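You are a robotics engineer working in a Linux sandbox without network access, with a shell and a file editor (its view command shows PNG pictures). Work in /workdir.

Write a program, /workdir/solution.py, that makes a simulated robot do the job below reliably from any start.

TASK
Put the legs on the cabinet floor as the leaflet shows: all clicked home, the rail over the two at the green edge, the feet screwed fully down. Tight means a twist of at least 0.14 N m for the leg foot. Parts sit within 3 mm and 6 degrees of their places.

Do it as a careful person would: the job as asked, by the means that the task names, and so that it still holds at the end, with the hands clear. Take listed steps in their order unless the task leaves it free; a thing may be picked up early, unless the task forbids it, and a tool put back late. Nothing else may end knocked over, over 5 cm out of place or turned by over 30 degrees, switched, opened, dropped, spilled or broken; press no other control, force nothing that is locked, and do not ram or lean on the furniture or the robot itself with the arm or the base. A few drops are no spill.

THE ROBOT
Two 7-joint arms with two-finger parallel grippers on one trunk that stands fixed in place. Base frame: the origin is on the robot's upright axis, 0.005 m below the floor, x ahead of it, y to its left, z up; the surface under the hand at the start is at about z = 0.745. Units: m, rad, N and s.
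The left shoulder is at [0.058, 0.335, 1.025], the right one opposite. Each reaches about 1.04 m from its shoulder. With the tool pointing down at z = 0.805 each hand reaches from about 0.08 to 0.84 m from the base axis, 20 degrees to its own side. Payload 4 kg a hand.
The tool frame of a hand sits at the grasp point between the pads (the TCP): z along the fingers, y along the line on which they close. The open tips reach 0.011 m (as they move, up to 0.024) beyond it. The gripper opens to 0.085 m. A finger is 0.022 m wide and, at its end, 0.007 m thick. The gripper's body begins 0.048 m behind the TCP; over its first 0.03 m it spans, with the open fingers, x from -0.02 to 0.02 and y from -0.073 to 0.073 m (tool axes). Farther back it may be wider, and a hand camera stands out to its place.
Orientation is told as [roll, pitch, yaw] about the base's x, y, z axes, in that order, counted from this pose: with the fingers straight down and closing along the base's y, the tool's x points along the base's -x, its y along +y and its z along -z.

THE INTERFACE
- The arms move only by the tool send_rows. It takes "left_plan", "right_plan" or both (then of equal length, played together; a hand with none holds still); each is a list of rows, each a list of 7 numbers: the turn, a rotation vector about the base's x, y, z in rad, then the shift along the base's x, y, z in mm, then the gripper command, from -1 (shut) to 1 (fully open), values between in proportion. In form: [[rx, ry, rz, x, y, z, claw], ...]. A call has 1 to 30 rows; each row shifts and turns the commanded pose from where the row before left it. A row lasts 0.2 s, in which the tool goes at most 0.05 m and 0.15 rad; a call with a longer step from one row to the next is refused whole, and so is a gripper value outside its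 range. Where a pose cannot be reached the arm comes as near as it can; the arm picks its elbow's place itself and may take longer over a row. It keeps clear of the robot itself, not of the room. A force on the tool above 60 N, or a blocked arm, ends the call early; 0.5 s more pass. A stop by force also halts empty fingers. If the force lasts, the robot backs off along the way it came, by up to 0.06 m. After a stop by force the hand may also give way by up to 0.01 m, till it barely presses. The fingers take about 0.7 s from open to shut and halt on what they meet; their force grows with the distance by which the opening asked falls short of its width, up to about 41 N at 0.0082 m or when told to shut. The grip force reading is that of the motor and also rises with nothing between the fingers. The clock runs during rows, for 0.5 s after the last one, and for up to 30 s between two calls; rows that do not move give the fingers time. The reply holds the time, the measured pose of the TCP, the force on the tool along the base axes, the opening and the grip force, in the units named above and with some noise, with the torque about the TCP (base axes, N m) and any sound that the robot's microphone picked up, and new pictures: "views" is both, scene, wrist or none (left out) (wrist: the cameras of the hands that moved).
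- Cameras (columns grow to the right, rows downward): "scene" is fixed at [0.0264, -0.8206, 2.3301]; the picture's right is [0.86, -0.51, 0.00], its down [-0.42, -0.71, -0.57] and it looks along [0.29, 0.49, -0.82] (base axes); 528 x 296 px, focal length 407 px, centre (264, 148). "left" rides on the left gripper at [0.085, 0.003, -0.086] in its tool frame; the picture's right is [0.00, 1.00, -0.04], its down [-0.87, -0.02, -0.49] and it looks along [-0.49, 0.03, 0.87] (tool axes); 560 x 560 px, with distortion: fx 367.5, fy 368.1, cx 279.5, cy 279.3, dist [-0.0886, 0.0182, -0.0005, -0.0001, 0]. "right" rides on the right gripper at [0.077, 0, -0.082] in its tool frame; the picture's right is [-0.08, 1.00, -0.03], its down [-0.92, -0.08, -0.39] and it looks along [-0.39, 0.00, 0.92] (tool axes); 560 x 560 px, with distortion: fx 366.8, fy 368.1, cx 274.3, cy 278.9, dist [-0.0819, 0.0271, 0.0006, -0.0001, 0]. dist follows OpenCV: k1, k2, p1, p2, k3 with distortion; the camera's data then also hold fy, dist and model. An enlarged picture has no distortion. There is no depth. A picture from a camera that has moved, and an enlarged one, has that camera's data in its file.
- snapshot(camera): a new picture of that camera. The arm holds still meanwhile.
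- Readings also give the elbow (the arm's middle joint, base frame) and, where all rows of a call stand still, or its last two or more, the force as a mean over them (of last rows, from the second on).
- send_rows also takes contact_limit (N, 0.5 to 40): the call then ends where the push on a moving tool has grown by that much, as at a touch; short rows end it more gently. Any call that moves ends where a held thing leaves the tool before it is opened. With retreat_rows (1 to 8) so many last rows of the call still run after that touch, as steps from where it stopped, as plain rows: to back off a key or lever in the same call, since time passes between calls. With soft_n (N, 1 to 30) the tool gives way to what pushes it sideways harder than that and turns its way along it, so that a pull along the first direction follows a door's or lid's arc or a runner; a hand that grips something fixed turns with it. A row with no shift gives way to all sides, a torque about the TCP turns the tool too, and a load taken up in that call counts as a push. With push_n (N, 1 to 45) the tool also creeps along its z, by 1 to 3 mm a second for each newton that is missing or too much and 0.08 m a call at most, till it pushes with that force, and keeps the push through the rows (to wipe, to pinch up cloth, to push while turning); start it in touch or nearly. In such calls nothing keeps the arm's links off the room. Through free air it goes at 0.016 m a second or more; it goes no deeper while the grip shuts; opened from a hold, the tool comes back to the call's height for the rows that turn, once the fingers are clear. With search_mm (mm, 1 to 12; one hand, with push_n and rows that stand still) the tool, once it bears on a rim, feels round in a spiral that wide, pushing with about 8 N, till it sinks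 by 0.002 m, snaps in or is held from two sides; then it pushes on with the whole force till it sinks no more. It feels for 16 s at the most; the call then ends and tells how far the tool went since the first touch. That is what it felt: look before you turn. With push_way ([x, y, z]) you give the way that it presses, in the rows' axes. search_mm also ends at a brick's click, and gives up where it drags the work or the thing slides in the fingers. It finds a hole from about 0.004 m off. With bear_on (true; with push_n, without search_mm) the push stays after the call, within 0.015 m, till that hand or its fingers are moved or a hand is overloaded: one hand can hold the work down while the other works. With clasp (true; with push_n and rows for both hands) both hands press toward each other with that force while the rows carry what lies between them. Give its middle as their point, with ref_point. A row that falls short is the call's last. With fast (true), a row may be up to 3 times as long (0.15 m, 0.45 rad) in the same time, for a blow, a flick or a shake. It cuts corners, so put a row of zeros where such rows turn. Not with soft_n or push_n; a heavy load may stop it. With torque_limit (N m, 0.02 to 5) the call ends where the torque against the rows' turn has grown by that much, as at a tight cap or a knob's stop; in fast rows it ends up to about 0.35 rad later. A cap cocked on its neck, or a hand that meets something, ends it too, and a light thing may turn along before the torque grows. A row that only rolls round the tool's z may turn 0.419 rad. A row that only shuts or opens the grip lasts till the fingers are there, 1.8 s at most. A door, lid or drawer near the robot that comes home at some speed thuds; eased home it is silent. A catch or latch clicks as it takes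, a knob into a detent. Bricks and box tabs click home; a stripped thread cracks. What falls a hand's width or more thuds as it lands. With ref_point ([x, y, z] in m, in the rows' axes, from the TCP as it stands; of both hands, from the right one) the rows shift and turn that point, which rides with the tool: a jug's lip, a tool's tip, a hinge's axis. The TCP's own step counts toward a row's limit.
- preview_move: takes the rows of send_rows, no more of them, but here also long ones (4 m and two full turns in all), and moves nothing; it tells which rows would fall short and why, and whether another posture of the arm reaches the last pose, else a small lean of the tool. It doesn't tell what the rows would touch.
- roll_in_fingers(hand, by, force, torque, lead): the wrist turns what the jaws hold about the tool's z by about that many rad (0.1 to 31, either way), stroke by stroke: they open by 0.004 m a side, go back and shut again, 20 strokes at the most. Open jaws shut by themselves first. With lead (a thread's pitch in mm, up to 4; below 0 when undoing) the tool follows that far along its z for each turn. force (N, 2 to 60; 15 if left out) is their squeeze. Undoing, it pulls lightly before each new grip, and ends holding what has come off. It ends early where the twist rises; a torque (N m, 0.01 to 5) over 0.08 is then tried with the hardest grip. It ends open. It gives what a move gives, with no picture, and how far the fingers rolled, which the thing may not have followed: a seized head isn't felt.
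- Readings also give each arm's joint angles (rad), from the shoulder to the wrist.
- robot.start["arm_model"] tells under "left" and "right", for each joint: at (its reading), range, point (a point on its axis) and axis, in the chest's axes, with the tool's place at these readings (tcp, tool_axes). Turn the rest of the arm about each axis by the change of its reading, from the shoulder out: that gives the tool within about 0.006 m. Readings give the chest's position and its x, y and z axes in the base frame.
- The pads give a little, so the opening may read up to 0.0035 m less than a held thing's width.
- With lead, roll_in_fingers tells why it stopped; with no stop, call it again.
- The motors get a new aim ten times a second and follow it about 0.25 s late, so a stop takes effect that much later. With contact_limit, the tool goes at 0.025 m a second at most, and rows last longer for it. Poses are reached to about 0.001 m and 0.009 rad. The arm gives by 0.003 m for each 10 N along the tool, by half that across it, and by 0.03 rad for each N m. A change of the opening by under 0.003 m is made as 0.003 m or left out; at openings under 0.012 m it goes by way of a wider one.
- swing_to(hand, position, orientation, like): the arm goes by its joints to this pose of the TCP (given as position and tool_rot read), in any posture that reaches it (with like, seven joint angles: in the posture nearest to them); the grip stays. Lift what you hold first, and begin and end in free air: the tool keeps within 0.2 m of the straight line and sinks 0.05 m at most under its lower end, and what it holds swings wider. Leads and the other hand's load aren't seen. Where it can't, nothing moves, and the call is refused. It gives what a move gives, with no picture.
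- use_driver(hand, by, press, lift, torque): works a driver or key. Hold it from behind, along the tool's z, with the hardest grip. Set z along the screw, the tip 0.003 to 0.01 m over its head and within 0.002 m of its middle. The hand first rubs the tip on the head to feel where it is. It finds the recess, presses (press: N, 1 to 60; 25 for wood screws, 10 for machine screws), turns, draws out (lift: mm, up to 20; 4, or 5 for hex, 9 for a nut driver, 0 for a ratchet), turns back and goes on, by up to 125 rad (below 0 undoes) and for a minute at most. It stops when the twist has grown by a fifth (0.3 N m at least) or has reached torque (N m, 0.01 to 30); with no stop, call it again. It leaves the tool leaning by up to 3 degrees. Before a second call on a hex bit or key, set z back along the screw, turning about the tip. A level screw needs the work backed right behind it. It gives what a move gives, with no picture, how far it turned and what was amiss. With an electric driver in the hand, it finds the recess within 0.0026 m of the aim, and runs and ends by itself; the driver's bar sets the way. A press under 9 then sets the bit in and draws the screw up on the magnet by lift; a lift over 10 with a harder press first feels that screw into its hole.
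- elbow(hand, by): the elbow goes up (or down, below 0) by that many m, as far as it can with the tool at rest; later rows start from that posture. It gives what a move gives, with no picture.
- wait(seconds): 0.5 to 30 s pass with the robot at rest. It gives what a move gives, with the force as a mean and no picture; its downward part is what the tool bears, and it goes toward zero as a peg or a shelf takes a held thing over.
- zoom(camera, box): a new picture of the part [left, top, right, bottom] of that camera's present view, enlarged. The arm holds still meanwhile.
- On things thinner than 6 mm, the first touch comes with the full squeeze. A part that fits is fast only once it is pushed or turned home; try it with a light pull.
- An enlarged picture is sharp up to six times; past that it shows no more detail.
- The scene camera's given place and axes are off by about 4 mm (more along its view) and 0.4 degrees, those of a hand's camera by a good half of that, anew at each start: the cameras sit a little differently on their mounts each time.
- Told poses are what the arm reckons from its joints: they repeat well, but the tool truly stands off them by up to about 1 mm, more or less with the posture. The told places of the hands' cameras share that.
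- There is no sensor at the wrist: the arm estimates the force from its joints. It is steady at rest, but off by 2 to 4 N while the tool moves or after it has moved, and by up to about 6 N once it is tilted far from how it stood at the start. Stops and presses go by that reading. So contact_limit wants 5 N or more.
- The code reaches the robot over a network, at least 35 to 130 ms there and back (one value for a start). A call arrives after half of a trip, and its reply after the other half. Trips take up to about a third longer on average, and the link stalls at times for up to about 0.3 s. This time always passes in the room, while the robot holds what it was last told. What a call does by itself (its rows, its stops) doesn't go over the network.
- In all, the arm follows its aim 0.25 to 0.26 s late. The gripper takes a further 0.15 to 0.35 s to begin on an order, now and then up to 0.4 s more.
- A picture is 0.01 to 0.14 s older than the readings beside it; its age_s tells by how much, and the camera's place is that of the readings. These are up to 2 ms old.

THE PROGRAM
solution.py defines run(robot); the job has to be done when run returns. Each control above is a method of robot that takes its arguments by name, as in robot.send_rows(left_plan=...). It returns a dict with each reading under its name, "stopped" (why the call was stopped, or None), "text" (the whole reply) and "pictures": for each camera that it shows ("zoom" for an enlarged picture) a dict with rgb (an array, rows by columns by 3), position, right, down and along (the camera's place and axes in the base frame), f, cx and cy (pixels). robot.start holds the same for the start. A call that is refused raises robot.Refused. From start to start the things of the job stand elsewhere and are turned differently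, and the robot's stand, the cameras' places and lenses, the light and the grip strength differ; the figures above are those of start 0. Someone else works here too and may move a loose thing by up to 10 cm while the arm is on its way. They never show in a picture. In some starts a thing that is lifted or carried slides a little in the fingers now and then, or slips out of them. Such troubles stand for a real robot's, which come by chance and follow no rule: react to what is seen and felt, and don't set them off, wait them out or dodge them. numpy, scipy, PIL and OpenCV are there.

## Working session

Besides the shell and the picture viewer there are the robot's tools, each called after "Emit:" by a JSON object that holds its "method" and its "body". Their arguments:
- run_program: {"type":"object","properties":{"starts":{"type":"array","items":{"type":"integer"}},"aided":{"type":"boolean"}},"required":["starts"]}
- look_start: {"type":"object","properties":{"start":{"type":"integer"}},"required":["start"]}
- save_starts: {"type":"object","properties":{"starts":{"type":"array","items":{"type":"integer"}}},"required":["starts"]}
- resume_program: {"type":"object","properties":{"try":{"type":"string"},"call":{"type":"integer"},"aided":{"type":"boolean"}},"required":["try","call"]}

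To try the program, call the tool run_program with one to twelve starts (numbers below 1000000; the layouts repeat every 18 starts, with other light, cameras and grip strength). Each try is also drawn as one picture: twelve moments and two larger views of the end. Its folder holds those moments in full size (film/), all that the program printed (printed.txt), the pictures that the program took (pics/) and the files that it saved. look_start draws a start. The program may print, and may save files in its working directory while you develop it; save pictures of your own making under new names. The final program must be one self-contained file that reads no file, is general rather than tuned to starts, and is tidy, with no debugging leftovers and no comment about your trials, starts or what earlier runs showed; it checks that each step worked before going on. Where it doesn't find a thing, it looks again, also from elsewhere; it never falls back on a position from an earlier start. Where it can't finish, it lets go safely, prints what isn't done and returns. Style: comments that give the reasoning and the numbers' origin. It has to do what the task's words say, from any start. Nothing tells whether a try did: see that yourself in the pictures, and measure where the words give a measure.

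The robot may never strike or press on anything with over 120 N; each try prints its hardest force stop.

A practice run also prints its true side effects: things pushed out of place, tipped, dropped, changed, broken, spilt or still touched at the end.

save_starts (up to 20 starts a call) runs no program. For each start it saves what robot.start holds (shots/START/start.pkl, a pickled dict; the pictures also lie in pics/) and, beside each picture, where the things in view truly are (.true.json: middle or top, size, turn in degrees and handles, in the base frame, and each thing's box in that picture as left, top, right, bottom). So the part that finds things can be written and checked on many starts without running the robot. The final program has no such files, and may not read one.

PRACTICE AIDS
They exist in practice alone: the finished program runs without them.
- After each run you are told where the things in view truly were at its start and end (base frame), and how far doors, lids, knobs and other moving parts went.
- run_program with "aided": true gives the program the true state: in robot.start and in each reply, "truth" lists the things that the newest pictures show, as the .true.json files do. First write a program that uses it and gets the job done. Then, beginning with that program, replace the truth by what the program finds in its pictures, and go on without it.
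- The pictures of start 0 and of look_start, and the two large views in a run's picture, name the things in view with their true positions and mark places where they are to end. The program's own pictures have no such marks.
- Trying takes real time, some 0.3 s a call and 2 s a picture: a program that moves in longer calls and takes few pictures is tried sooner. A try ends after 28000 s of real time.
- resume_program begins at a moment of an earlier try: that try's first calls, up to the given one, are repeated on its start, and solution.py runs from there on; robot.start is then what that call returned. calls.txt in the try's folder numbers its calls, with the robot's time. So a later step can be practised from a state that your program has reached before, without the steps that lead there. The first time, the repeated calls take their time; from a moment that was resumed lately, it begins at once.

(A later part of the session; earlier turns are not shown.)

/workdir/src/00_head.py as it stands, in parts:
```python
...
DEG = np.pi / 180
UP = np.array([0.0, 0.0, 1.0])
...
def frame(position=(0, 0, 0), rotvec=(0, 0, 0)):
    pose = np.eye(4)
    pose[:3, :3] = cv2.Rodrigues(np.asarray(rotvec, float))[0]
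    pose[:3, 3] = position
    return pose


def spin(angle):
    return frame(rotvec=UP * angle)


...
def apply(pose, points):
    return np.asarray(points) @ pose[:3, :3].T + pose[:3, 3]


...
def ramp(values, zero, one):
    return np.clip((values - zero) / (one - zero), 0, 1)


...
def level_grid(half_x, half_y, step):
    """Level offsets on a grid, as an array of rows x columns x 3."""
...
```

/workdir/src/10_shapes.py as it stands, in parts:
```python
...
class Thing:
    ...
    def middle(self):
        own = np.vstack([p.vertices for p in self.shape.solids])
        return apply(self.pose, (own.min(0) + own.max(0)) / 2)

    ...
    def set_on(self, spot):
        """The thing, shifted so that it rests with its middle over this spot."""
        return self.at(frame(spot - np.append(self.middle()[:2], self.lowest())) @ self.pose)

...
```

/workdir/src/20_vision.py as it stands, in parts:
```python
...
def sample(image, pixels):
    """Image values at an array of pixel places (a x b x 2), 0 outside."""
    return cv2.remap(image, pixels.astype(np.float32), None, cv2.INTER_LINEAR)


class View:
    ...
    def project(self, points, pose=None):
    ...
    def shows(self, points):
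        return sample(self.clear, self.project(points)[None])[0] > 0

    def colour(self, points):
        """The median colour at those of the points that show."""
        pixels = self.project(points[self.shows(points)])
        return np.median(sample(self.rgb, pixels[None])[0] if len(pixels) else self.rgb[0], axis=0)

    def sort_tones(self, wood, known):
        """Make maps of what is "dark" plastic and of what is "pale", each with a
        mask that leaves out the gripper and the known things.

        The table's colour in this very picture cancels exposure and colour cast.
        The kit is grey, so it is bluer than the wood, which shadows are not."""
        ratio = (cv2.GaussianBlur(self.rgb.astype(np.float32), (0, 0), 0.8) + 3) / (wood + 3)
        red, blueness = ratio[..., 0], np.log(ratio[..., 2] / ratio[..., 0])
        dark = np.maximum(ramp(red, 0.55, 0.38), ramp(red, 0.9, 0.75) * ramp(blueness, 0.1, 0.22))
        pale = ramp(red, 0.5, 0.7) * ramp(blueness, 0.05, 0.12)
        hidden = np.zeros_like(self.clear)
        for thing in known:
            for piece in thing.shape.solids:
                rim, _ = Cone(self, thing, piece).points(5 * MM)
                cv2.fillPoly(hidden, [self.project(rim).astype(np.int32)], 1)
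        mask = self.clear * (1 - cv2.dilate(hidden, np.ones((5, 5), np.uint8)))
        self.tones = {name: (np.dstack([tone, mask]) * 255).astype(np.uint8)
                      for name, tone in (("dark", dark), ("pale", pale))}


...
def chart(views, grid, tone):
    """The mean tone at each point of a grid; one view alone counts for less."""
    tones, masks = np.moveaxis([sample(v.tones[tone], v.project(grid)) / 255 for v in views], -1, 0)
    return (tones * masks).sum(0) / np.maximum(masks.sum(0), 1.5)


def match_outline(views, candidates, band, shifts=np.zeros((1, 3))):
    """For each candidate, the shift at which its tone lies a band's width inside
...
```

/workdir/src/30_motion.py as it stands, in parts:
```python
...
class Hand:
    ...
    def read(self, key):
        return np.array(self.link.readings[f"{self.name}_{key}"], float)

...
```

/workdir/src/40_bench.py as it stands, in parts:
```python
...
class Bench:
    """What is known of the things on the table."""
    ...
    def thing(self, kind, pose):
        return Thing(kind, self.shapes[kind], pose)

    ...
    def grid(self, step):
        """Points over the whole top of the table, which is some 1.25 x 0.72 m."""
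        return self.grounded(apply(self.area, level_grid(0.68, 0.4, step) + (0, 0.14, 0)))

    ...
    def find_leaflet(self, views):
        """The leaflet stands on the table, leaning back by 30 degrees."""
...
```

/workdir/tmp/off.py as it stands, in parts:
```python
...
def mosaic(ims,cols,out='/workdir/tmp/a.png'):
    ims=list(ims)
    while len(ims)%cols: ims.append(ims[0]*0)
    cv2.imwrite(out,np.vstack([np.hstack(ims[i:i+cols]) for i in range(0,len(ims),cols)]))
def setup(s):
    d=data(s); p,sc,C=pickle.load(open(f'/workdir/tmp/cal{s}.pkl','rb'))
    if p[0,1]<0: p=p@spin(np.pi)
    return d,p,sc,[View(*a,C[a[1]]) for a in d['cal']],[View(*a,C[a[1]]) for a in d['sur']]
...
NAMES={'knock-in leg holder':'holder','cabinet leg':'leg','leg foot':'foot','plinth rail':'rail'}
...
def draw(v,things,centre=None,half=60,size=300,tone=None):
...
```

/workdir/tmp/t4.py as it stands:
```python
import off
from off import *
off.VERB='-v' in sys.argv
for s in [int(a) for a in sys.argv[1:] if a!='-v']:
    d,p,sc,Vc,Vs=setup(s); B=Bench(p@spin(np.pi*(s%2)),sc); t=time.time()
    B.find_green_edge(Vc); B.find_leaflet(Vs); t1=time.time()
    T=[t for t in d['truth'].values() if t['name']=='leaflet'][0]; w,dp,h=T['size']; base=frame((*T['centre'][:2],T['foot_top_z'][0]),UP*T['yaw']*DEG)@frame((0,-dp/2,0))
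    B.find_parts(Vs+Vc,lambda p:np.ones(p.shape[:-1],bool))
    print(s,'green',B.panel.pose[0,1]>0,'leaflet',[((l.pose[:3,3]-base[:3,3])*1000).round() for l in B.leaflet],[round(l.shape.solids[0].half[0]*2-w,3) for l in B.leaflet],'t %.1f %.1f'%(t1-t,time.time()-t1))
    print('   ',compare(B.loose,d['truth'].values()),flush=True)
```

View /workdir/tmp/a.png

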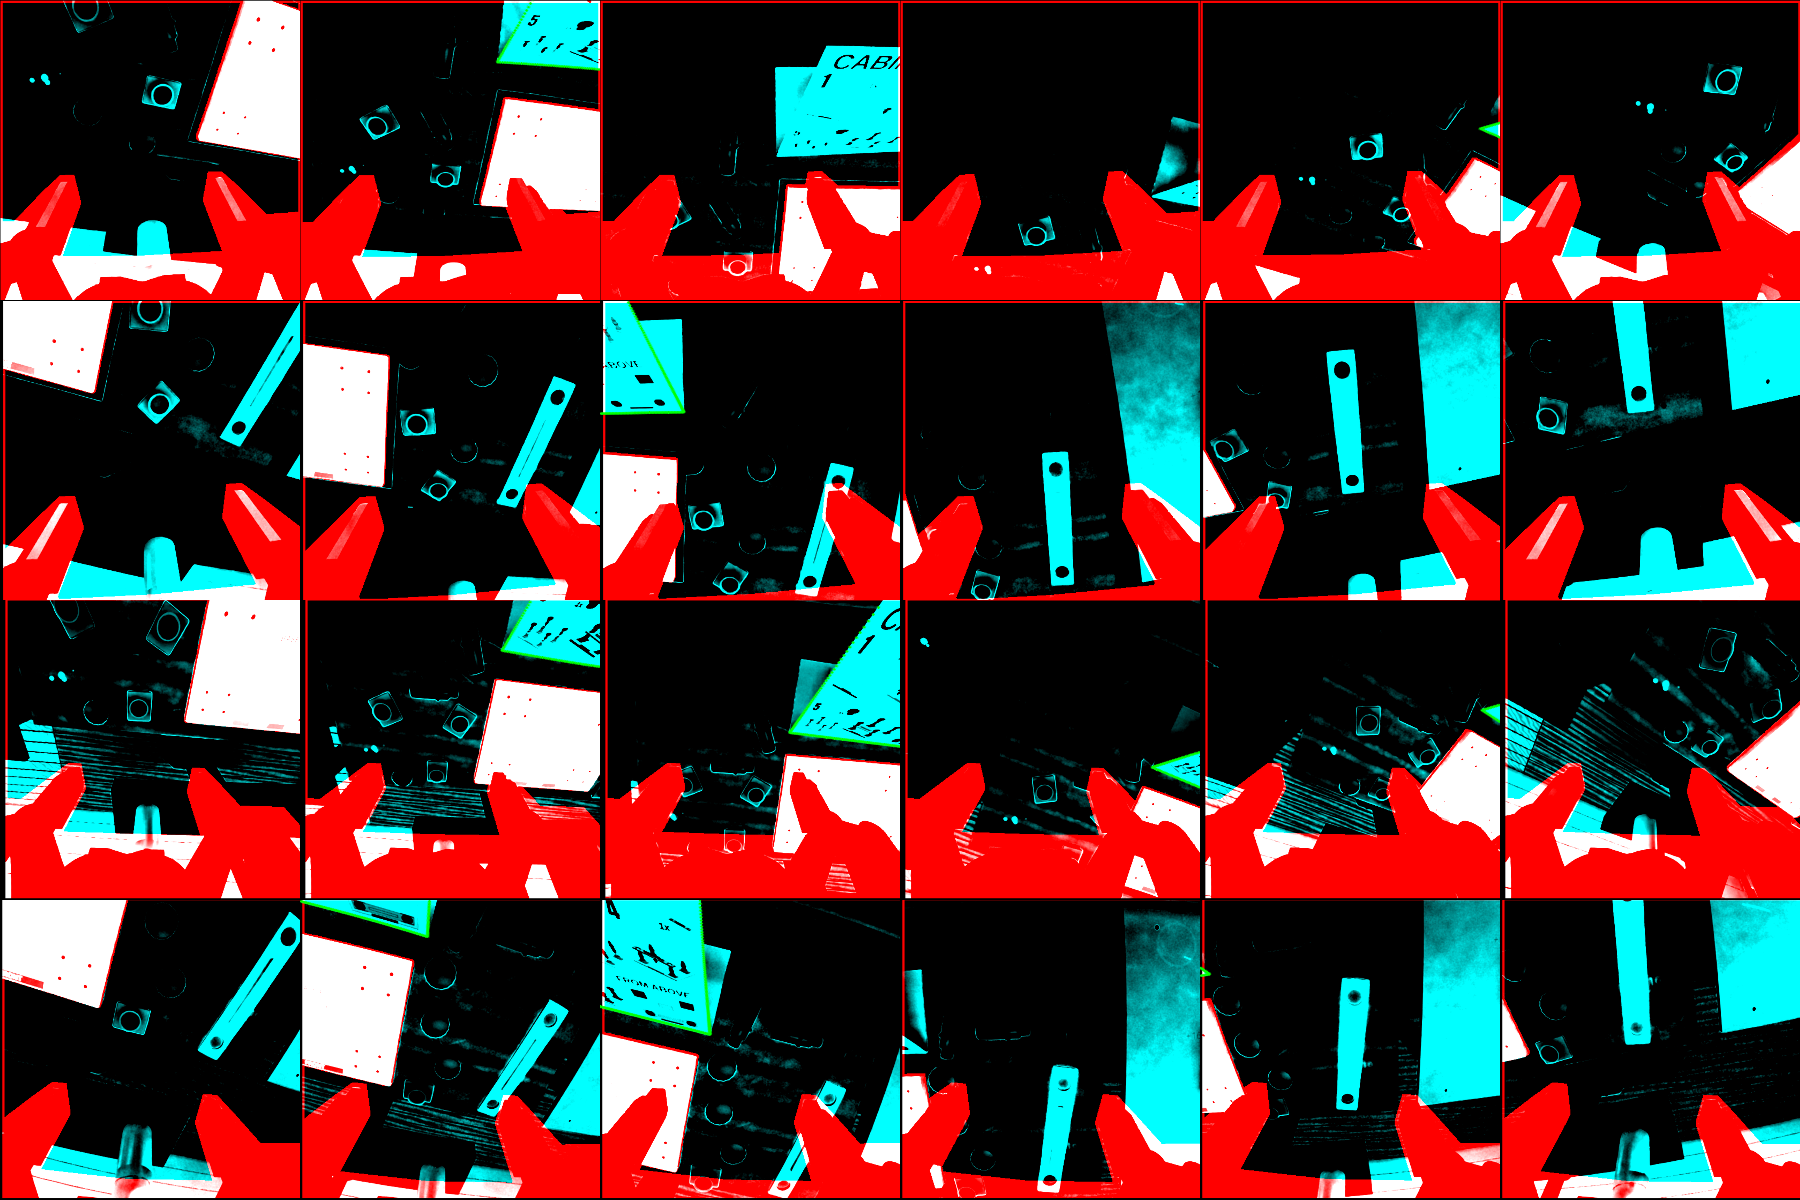

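```bash
cd /workdir && python3 - <<'EOF'
p='src/20_vision.py'; s=open(p).read()
s=s.replace("pale = ramp(red, 0.5, 0.7) * ramp(blueness, 0.05, 0.12)","pale = ramp(red, 0.5, 0.7) * ramp(blueness, 0.07, 0.15)\n        pale = np.maximum(pale, ramp(self.rgb[..., 2].astype(float), 235, 250))  # burnt out")
open(p,'w').write(s)
p='tmp/t4.py'; s=open(p).read()
s=s.replace("B.find_leaflet(Vs)","B.find_leaflet(Vs+Vc)")
open(p,'w').write(s)
EOF
export OMP_NUM_THREADS=1 OPENBLAS_NUM_THREADS=1; python3 tmp/t4.py 0 1 2 3 4 5 6 -v > tmp/o1.txt & python3 tmp/t4.py 7 8 9 10 11 12 -v > tmp/o2.txt; wait; cat tmp/o1.txt tmp/o2.txt | grep -v -e '^patch' -e '^    \['; cat tmp/o1.txt tmp/o2.txt | grep -B1 '^patch' | grep -B1 -E ' 0\.[0-7][0-9]* [a-z]+$'
```

```text
leaflet 0.925 [0.77  0.18  0.745]
rail 0.857
0 green True leaflet [array([-3.,  2., -0.])] [np.float64(-0.002)] t 2.0 11.0
    r(0,0,-1|0) h(1,1,0|1) h(0,0,0|0) h(0,0,0|1) h(0,0,-1|1) l(1,0,1) l(1,0,0) l(0,0,0) l(0,0,-2) f(1,0,0) f(0,0,1) f(1,-1,1) f(0,-1,0)
leaflet 0.869 [ 0.805 -0.015  0.737]
rail 0.493
1 green True leaflet [array([-2., -5., -1.])] [np.float64(0.005)] t 2.2 14.6
    MISSING rail [0.564, -0.431, 0.749] h(1,0,-4|0) h(0,1,-4|0) h(0,1,-2|0) h(0,0,-4|0) l(0,2,-1) l(0,1,-3) l(0,1,-3) l(1,1,-3) f(1,0,-2) f(1,0,-3) f(0,1,-3) f(1,1,-3)
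leaflet 0.903 [ 0.835 -0.18   0.747]
rail 0.771
2 green True leaflet [array([ 4.,  2., -1.])] [np.float64(0.011)] t 2.0 11.9
    r(0,-1,-3|0) h(0,0,-1|0) h(1,-1,-1|1) h(1,0,-2|1) h(-1,0,-2|-1) l(1,0,-1) l(1,-1,0) l(1,0,-1) l(1,-1,-2) f(1,-1,-2) f(1,0,-2) f(1,-1,-3) f(0,-1,-2)
leaflet 0.934 [0.835 0.16  0.746]
rail 0.378
3 green True leaflet [array([-3., -0.,  0.])] [np.float64(0.005)] t 2.0 13.4
    MISSING rail [0.587, -0.459, 0.757] h(-1,0,-3|0) h(-1,1,-2|0) h(-1,0,-1|0) h(0,0,-1|0) l(-1,0,-1) l(0,0,-3) l(-1,1,-1) l(-1,0,-2) f(-1,0,-1) f(0,0,-3) f(-1,0,-1) f(-1,0,-1)
leaflet 0.915 [ 0.835 -0.095  0.742]
rail 0.855
4 green True leaflet [array([ 1., -1., -0.])] [np.float64(0.0)] t 2.1 19.5
    r(0,0,0|0) h(-1,0,-3|0) h(0,0,-3|0) h(0,0,-4|0) h(-1,-1,-3|0) l(-1,-1,-3) l(-1,-1,-1) l(0,0,-3) l(0,0,-2) f(0,-1,-2) f(0,0,-2) f(0,0,-2) f(-1,0,-3)
leaflet 0.942 [0.855 0.03  0.744]
rail 0.794
5 green True leaflet [array([ 2., -0., -2.])] [np.float64(0.002)] t 2.2 19.4
    r(0,-1,-3|0) h(0,1,-5|0) h(0,-1,-4|0) h(1,0,-5|0) h(1,0,-4|0) l(1,0,-3) l(1,0,-3) l(1,0,-3) l(0,-2,-3) f(1,1,-3) f(0,0,-5) f(1,0,-3) f(0,-1,-3)
leaflet 0.891 [0.8   0.015 0.739]
rail 0.688
6 green True leaflet [array([-1., -1., -0.])] [np.float64(0.011)] t 2.0 18.8
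    r(0,1,-1|-1) h(0,1,-2|1) h(0,1,-3|1) h(1,1,-1|0) h(1,1,-2|0) l(0,1,-1) l(0,1,0) l(0,1,-1) l(0,1,-1) f(1,0,-1) f(0,0,-2) f(1,2,-2) f(0,1,-1)
leaflet 0.933 [0.78  0.02  0.738]
rail 0.789
7 green True leaflet [array([-3.,  0., -0.])] [np.float64(0.014)] t 2.3 19.9
    r(0,0,0|0) h(1,0,-1|0) h(0,0,0|0) h(1,0,-1|0) h(0,0,-2|1) l(1,0,0) l(0,0,0) l(1,0,0) l(0,0,0) f(1,0,-1) f(0,0,-1) f(0,-1,0) f(1,0,-1)
leaflet 0.904 [ 0.84  -0.01   0.736]
rail 0.697
8 green True leaflet [array([-3., -3., -2.])] [np.float64(0.004)] t 2.2 16.2
    r(-1,-1,-4|-1) h(0,0,-6|0) h(0,-1,-2|0) h(-1,-1,-4|0) h(0,0,-4|-1) l(1,0,-4) l(0,-1,-2) l(0,0,-4) l(-1,-1,-5) f(-1,0,-3) f(0,-1,-4) f(0,-1,-3) f(0,0,-3)
leaflet 0.901 [0.86  0.035 0.737]
rail 0.822
9 green True leaflet [array([ 4., -5., -1.])] [np.float64(0.005)] t 2.2 13.1
    r(1,0,-2|0) h(1,1,-1|0) h(2,0,-1|0) h(0,1,-1|0) h(3,0,-1|1) l(1,1,0) l(2,1,-1) l(0,1,1) l(2,0,-1) f(0,1,-1) f(2,0,0) f(0,2,0) f(2,0,-1)
leaflet 0.941 [ 0.815 -0.075  0.745]
rail 0.883
10 green True leaflet [array([-0., -1., -0.])] [np.float64(0.006)] t 2.2 15.8
    r(0,-1,0|0) h(0,-1,-1|0) h(0,-1,-1|0) h(0,-1,-1|0) h(0,-1,-1|0) MISSING leg [0.934, 0.245, 0.767] l(0,-1,0) MISSING leg [0.869, 0.369, 0.767] l(-1,-2,-1) f(0,-1,0) f(1,-1,-1) f(1,0,0) f(-1,-1,-1)
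leaflet 0.962 [0.835 0.11  0.741]
rail 0.759
11 green True leaflet [array([-3.,  2., -1.])] [np.float64(0.002)] t 2.2 24.6
    r(0,0,-1|0) h(-1,0,-3|-1) h(-1,0,-4|0) h(0,0,-3|0) h(-1,0,-3|0) l(-1,-1,-3) l(0,1,-3) l(-1,0,-3) l(-1,0,-3) f(-1,0,-4) f(-1,0,-2) f(-1,0,-3) f(-1,0,-3)
leaflet 0.904 [0.815 0.04  0.73 ]
rail 0.807
12 green True leaflet [array([-2.,  0., -1.])] [np.float64(0.013)] t 2.1 27.4
    r(0,0,0|0) h(1,0,-1|0) h(0,1,-2|0) h(1,0,0|0) h(1,0,-2|0) l(1,0,0) l(0,0,0) l(0,0,-1) l(1,0,0) f(1,0,0) f(1,0,0) f(0,0,0) f(0,0,-1)
    [('leg', 0, 0.73), ('holder', 63, 0.2), ('holder', 63, 0.22), ('holder', 125, 0.24)]
patch [ 0.712 -0.066  0.745] 0.686 75 0.734 leg
--
    [('leg', 87, 0.76), ('leg', 87, 0.44), ('foot', 61, 0.33), ('foot', 61, 0.36)]
patch [0.797 0.246 0.737] 0.737 143 0.756 leg
--
    [('leg', 86, 0.73), ('leg', 82, 0.42), ('foot', 63, 0.34), ('foot', 53, 0.21)]
patch [ 0.78  -0.154  0.737] 0.721 153 0.728 leg
--
    [('holder', 129, 0.13)]
patch [ 1.065 -0.243  0.737] 0.495 90 0.134 holder
    [('holder', 123, 0.2)]
patch [ 1.067 -0.292  0.737] 0.472 52 0.204 holder
--
    [('holder', 117, 0.19)]
patch [ 1.059 -0.395  0.737] 0.409 65 0.189 holder
--
    [('holder', 0, 0.68), ('holder', 0, 0.67), ('foot', 7, 0.38), ('holder', 115, 0.26), ('holder', 112, 0.33), ('holder', 176, 0.63), ('holder', 176, 0.63), ('foot', 64, 0.41), ('foot', 65, 0.27), ('foot', 89, 0.43), ('foot', 98, 0.35), ('foot', 177, 0.3)]
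patch [ 0.499 -0.647  0.747] 0.669 172 0.682 holder
--
    [('holder', 0, 0.29), ('holder', 126, 0.17), ('holder', 126, 0.17), ('foot', 66, 0.35), ('foot', 66, 0.4), ('foot', 92, 0.38), ('foot', 93, 0.15), ('foot', 168, 0.45)]
patch [1.025 0.73  0.746] 0.751 90 0.448 foot
--
    [('leg', 86, 0.8), ('leg', 93, 0.46)]
patch [0.727 0.307 0.746] 0.683 144 0.795 leg
--
    [('foot', 97, 0.25)]
patch [0.704 0.024 0.742] 0.692 130 0.246 foot
--
    [('leg', 80, 0.33)]
patch [ 0.693 -0.071  0.742] 0.632 85 0.325 leg
    [('leg', 78, 0.35), ('leg', 89, 0.38)]
patch [ 0.69  -0.119  0.742] 0.627 84 0.377 leg
    [('leg', 92, 0.37)]
patch [ 0.686 -0.183  0.742] 0.623 112 0.371 leg
--
    [('leg', 91, 0.44), ('leg', 89, 0.45)]
patch [ 0.562 -0.303  0.742] 0.476 112 0.449 leg
    [('leg', 90, 0.27)]
patch [ 0.514 -0.3    0.742] 0.451 44 0.266 leg
--
    [('leg', 89, 0.64), ('leg', 89, 0.64), ('holder', 121, 0.21), ('foot', 64, 0.16), ('foot', 60, 0.31), ('foot', 91, 0.37)]
patch [0.772 0.233 0.744] 0.704 148 0.642 leg
--
    [('foot', 7, 0.32), ('holder', 61, 0.19), ('holder', 114, 0.24), ('holder', 123, 0.33), ('foot', 66, 0.42), ('foot', 51, 0.3), ('foot', 97, 0.25), ('foot', 98, 0.25), ('foot', 171, 0.43)]
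patch [0.981 0.267 0.744] 0.653 44 0.427 foot
--
    [('holder', 6, 0.24), ('holder', 0, 0.31), ('leg', 86, 0.76), ('leg', 86, 0.75), ('holder', 111, 0.33), ('foot', 62, 0.23), ('foot', 92, 0.25), ('foot', 90, 0.14)]
patch [0.854 0.289 0.739] 0.707 177 0.759 leg
--
    [('leg', 91, 0.3)]
patch [0.428 0.101 0.739] 0.56 61 0.297 leg
--
    [('leg', 88, 0.34), ('leg', 87, 0.35), ('foot', 69, 0.4), ('foot', 69, 0.38), ('foot', 83, 0.3)]
patch [0.437 0.01  0.739] 0.52 100 0.395 foot
--
    [('leg', 89, 0.27), ('foot', 70, 0.34)]
patch [ 0.443 -0.102  0.739] 0.515 93 0.338 foot
    [('leg', 86, 0.34), ('leg', 91, 0.33)]
patch [ 0.44  -0.038  0.739] 0.502 20 0.34 leg
--
    [('leg', 91, 0.33)]
patch [ 0.603 -0.234  0.739] 0.435 68 0.332 leg
--
    [('leg', 91, 0.33)]
patch [ 0.555 -0.236  0.739] 0.429 36 0.332 leg
--
    [('leg', 86, 0.79), ('leg', 88, 0.42), ('foot', 63, 0.28), ('foot', 64, 0.2), ('foot', 173, 0.25)]
patch [ 0.847 -0.267  0.738] 0.688 149 0.786 leg
--
    [('foot', 60, 0.37), ('foot', 66, 0.34), ('foot', 84, 0.25), ('foot', 88, 0.26)]
patch [0.965 0.212 0.738] 0.603 13 0.366 foot
    [('foot', 12, 0.25), ('foot', 59, 0.36), ('foot', 91, 0.18)]
patch [ 0.935 -0.191  0.738] 0.554 5 0.359 foot
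--
    [('holder', 124, 0.41)]
patch [ 1.074 -0.297  0.738] 0.492 64 0.405 holder
    [('foot', 56, 0.34), ('foot', 51, 0.11)]
patch [1.098 0.234 0.738] 0.477 47 0.34 foot
--
    [('foot', 56, 0.37)]
patch [1.1   0.282 0.738] 0.435 36 0.366 foot
--
    [('holder', 0, 0.75), ('holder', 0, 0.75), ('holder', 59, 0.35), ('holder', 66, 0.19), ('holder', 106, 0.27), ('holder', 117, 0.28), ('holder', 129, 0.27), ('holder', 128, 0.28), ('holder', 178, 0.69), ('holder', 178, 0.69), ('foot', 71, 0.29), ('foot', 60, 0.29), ('foot', 91, 0.33), ('foot', 91, 0.33), ('foot', 172, 0.35)]
patch [ 0.529 -0.251  0.736] 0.682 196 0.755 holder
--
    [('holder', 123, 0.21)]
patch [ 1.078 -0.322  0.736] 0.454 82 0.207 holder
--
    [('holder', 121, 0.28)]
patch [ 1.078 -0.266  0.736] 0.44 48 0.278 holder
    [('holder', 121, 0.19)]
patch [ 1.088 -0.158  0.736] 0.439 26 0.189 holder
--
    [('leg', 87, 0.78), ('leg', 80, 0.47), ('foot', 60, 0.25), ('foot', 58, 0.14)]
patch [0.889 0.362 0.737] 0.742 137 0.776 leg
    [('holder', 123, 0.45)]
patch [1.054 0.653 0.737] 0.73 51 0.451 holder
    [('leg', 85, 0.74), ('leg', 86, 0.74), ('foot', 69, 0.26), ('foot', 67, 0.27), ('foot', 95, 0.25)]
patch [0.846 0.232 0.737] 0.714 164 0.743 leg
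--
    [('leg', 85, 0.78), ('holder', 101, 0.29), ('foot', 64, 0.33), ('foot', 69, 0.34), ('foot', 85, 0.34), ('foot', 92, 0.25)]
patch [ 0.733 -0.202  0.737] 0.703 156 0.784 leg
--
    [('leg', 0, 0.77), ('foot', 91, 0.28)]
patch [ 0.677 -0.275  0.737] 0.652 57 0.771 leg
--
    [('foot', 0, 0.71), ('holder', 104, 0.27), ('holder', 128, 0.31), ('holder', 129, 0.33), ('holder', 173, 0.38), ('holder', 173, 0.39), ('foot', 60, 0.49), ('foot', 61, 0.36), ('foot', 93, 0.37), ('foot', 90, 0.33), ('foot', 170, 0.56)]
patch [ 0.521 -0.252  0.745] 0.703 167 0.71 foot
--
    [('foot', 63, 0.42), ('foot', 67, 0.4)]
patch [0.87  0.357 0.745] 0.698 100 0.421 foot
--
    [('leg', 98, 0.48), ('leg', 91, 0.4), ('holder', 123, 0.26), ('holder', 123, 0.25), ('foot', 57, 0.34), ('foot', 58, 0.27), ('foot', 92, 0.29), ('foot', 81, 0.2)]
patch [0.478 0.216 0.741] 0.695 110 0.477 leg
--
    [('leg', 90, 0.41), ('leg', 90, 0.33), ('foot', 0, 0.35), ('holder', 125, 0.28), ('foot', 53, 0.47), ('foot', 61, 0.34), ('foot', 92, 0.29)]
patch [0.478 0.131 0.741] 0.632 171 0.466 foot
    [('holder', 9, 0.44), ('holder', 10, 0.42), ('leg', 88, 0.29), ('holder', 59, 0.26), ('holder', 130, 0.31), ('holder', 134, 0.44), ('foot', 63, 0.39), ('foot', 174, 0.33)]
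patch [ 0.729 -0.122  0.741] 0.626 182 0.444 holder
    [('leg', 87, 0.34), ('leg', 93, 0.3), ('foot', 0, 0.33), ('holder', 106, 0.21), ('holder', 107, 0.31), ('holder', 133, 0.39), ('holder', 128, 0.33), ('foot', 58, 0.51), ('foot', 57, 0.49), ('foot', 92, 0.34), ('foot', 84, 0.29), ('foot', 177, 0.24)]
patch [0.473 0.044 0.741] 0.619 163 0.513 foot
--
    [('holder', 0, 0.37), ('holder', 0, 0.37), ('leg', 86, 0.27), ('holder', 174, 0.42), ('holder', 178, 0.47), ('foot', 61, 0.33), ('foot', 58, 0.33), ('foot', 91, 0.29)]
patch [ 0.477 -0.113  0.741] 0.582 206 0.466 holder
    [('leg', 89, 0.33), ('leg', 84, 0.23)]
patch [ 0.471 -0.004  0.741] 0.549 60 0.329 leg
    [('holder', 8, 0.41)]
patch [ 0.681 -0.119  0.741] 0.526 109 0.405 holder
--
    [('holder', 0, 0.31), ('holder', 175, 0.45)]
patch [ 0.525 -0.115  0.741] 0.51 137 0.448 holder
    [('holder', 6, 0.43), ('holder', 172, 0.44)]
patch [ 0.573 -0.114  0.741] 0.491 126 0.437 holder
    [('holder', 0, 0.29)]
patch [ 0.633 -0.113  0.741] 0.484 50 0.288 holder
    [('leg', 89, 0.3)]
patch [ 0.468 -0.052  0.741] 0.477 23 0.305 leg
--
    [('leg', 85, 0.31), ('leg', 92, 0.3)]
patch [0.427 0.18  0.73 ] 0.649 90 0.312 leg
    [('holder', 0, 0.58), ('holder', 0, 0.58), ('holder', 119, 0.13), ('holder', 124, 0.16), ('foot', 62, 0.27), ('foot', 66, 0.27), ('foot', 88, 0.18)]
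patch [1.025 0.65  0.73 ] 0.645 70 0.58 holder
--
    [('holder', 15, 0.33), ('leg', 88, 0.32), ('leg', 80, 0.3), ('holder', 175, 0.32), ('foot', 52, 0.2), ('foot', 176, 0.3)]
patch [ 0.444 -0.157  0.73 ] 0.616 150 0.331 holder
    [('leg', 85, 0.32), ('leg', 89, 0.34), ('holder', 126, 0.39), ('holder', 126, 0.39), ('foot', 63, 0.33), ('foot', 68, 0.32), ('foot', 89, 0.3), ('foot', 92, 0.34)]
patch [0.428 0.096 0.73 ] 0.571 130 0.387 holder
--
    [('leg', 82, 0.43), ('leg', 93, 0.41), ('foot', 60, 0.42)]
patch [ 0.492 -0.159  0.73 ] 0.564 96 0.433 leg
    [('holder', 0, 0.45), ('leg', 92, 0.38), ('leg', 92, 0.3)]
patch [ 0.701 -0.156  0.73 ] 0.559 122 0.45 holder
    [('leg', 84, 0.42), ('leg', 90, 0.44), ('holder', 125, 0.3), ('foot', 65, 0.26), ('foot', 65, 0.25)]
patch [ 0.54  -0.157  0.73 ] 0.555 89 0.444 leg
    [('leg', 86, 0.32), ('leg', 80, 0.34)]
patch [ 0.588 -0.159  0.73 ] 0.546 89 0.34 leg
--
    [('leg', 88, 0.29), ('leg', 92, 0.33)]
patch [ 0.636 -0.157  0.73 ] 0.524 33 0.333 leg
    [('foot', 60, 0.07)]
patch [ 1.08  -0.177  0.73 ] 0.504 17 0.066 foot
--
    [('leg', 84, 0.13), ('leg', 90, 0.17), ('holder', 131, 0.15)]
patch [1.073 0.295 0.73 ] 0.489 27 0.169 leg
--
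    [('leg', 85, 0.24), ('leg', 95, 0.32), ('foot', 58, 0.29)]
patch [0.428 0.016 0.73 ] 0.476 74 0.315 leg
```

```bash
cd /workdir && cat > tmp/t5.py <<'EOF'
from off import *
ims=[]
for s,name,near in ((10,'cabinet leg',(0.87,0.37)),(10,'cabinet leg',(0.93,0.24)),(1,'plinth rail',(0,0)),(3,'plinth rail',(0,0))):
    d,p,sc,Vc,Vs=setup(s); B=Bench(p,sc); V=Vs+Vc; B.find_leaflet(V); B.sort_tones(V)
    T=min([t for t in d['truth'].values() if t['name']==name],key=lambda t:norm(np.array(t['centre'][:2])-near))
    th=B.thing(NAMES[name],spin(T['yaw']*DEG)@frame(rotvec=(0,T['tilt']*DEG,0))).set_on(np.array([*T['centre'][:2],B.table]))
    m=th.middle(); around = m + level_grid(0.04, 0.04, 0.02).reshape(-1, 3)
    vs=sorted(V, key=lambda v: norm(v.eye - m) - v.shows(around).mean())[:4]
    print([float(round(match_outline([v],[th],b)[0][0],2)) for b in (0.003,) for v in V])
    ims+=[draw(v,[th],half=70 if th.kind!='rail' else 150,size=220,tone=t) for t in (None,'dark' if th.kind!='rail' else 'pale') for v in vs]
mosaic(ims,8)
EOF
python3 tmp/t5.py
```

```text
[0.0, 0.0, 0.48, 0.46, 0.43, 0.0, 0.0, 0.0, 0.0, 0.0, 0.0, 0.0, 0.0, 0.41, 0.0, 0.0, 0.0, 0.38, 0.0, 0.0, 0.0, 0.03]
[0.0, 0.0, 0.43, 0.2, 0.0, 0.0, 0.0, 0.0, 0.0, 0.0, 0.0, 0.0, 0.31, 0.11, 0.0, 0.0, 0.0, 0.28, 0.0, 0.0, 0.0, 0.34]
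[0.0, 0.0, 0.0, 0.0, 0.0, 0.0, 0.71, 0.42, 0.13, 0.33, 0.65, 0.9, 0.0, 0.0, 0.0, 0.34, 0.04, 0.0, 0.0, 0.01, 0.1, 0.0]
[0.0, 0.0, 0.0, 0.0, 0.0, 0.0, 0.41, 0.6, 0.31, 0.44, 0.47, 0.47, 0.0, 0.0, 0.0, 0.17, 0.21, 0.0, 0.0, 0.0, 0.09, 0.0]
```

View /workdir/tmp/a.png

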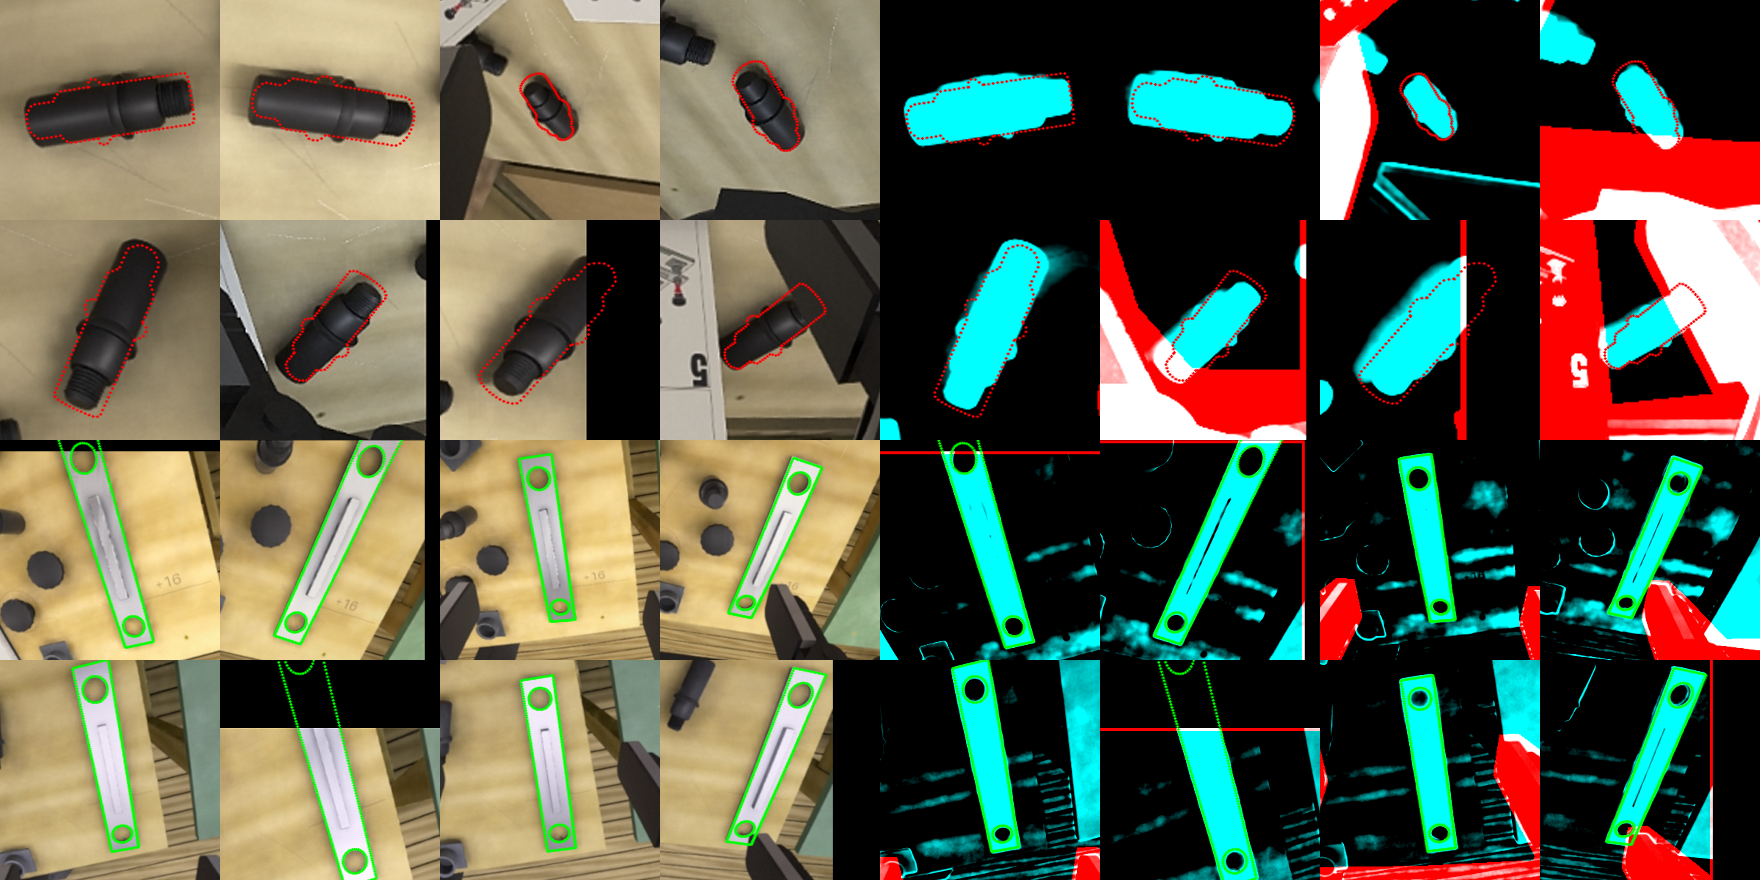

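```bash
cd /workdir && cat > tmp/t5.py <<'EOF'
from off import *
for s in range(13):
    d,p,sc,Vc,Vs=setup(s); B=Bench(p,sc)
    beside = level_grid(0.56, 0.28, 0.01).reshape(-1, 3) + (0, 0.11, 0); wood = apply(B.area, beside[np.abs(beside[:, 0]) > 0.24]); top=apply(p,level_grid(0.15,0.1,0.01).reshape(-1,3))
    print(s,[np.round(np.percentile([np.log((v.colour(top)+3)/(v.colour(wood)+3))@(-1,0,1) for v in Vc if v.hand_name==h],[0,50,100]),2) for h in ('left','right')])
d,p,sc,Vc,Vs=setup(10); B=Bench(p,sc); V=Vs+Vc; B.find_leaflet(V); B.sort_tones(V)
g=B.grid(0.004); c=chart(V,g+UP*0.017,'dark'); pt=cv2.GaussianBlur(c, (0, 0), 2) - cv2.GaussianBlur(c, (0, 0), 12)
P=np.array([[[0.869,0.369,0.767],[0.934,0.245,0.767]]])
print([sample(v.tones['dark'],v.project(P))[0].tolist() for v in V])
mosaic([cv2.resize((np.rot90(np.clip(x,0,1))*255).astype(np.uint8),None,fx=2,fy=2) for x in (c,pt)],2)
EOF
python3 tmp/t5.py
```

```text
0 [array([0.24, 0.26, 0.28]), array([0.26, 0.31, 0.33])]
1 [array([0.43, 0.5 , 0.53]), array([0.51, 0.55, 0.58])]
2 [array([0.34, 0.36, 0.39]), array([0.32, 0.34, 0.37])]
3 [array([0.48, 0.5 , 0.55]), array([0.43, 0.52, 0.54])]
4 [array([0.28, 0.3 , 0.32]), array([0.26, 0.29, 0.31])]
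5 [array([0.32, 0.33, 0.36]), array([0.28, 0.3 , 0.3 ])]
6 [array([0.34, 0.38, 0.44]), array([0.36, 0.39, 0.43])]
7 [array([0.32, 0.36, 0.36]), array([0.26, 0.32, 0.34])]
8 [array([0.31, 0.33, 0.38]), array([0.36, 0.36, 0.38])]
9 [array([0.26, 0.27, 0.28]), array([0.24, 0.29, 0.31])]
10 [array([0.17, 0.25, 0.27]), array([0.2 , 0.27, 0.29])]
11 [array([0.28, 0.3 , 0.31]), array([0.28, 0.3 , 0.31])]
12 [array([0.31, 0.31, 0.33]), array([0.24, 0.28, 0.31])]
[[[0, 0], [0, 0]], [[0, 0], [0, 0]], [[255, 255], [255, 255]], [[255, 255], [255, 255]], [[255, 255], [0, 0]], [[0, 0], [0, 0]], [[0, 0], [0, 0]], [[0, 0], [0, 0]], [[0, 0], [0, 0]], [[0, 0], [0, 0]], [[0, 0], [0, 0]], [[0, 0], [0, 0]], [[255, 0], [255, 255]], [[255, 255], [255, 0]], [[0, 0], [0, 0]], [[0, 0], [0, 0]], [[0, 0], [0, 0]], [[255, 255], [255, 120]], [[0, 0], [0, 0]], [[0, 0], [0, 0]], [[0, 0], [0, 0]], [[0, 0], [255, 255]]]
```

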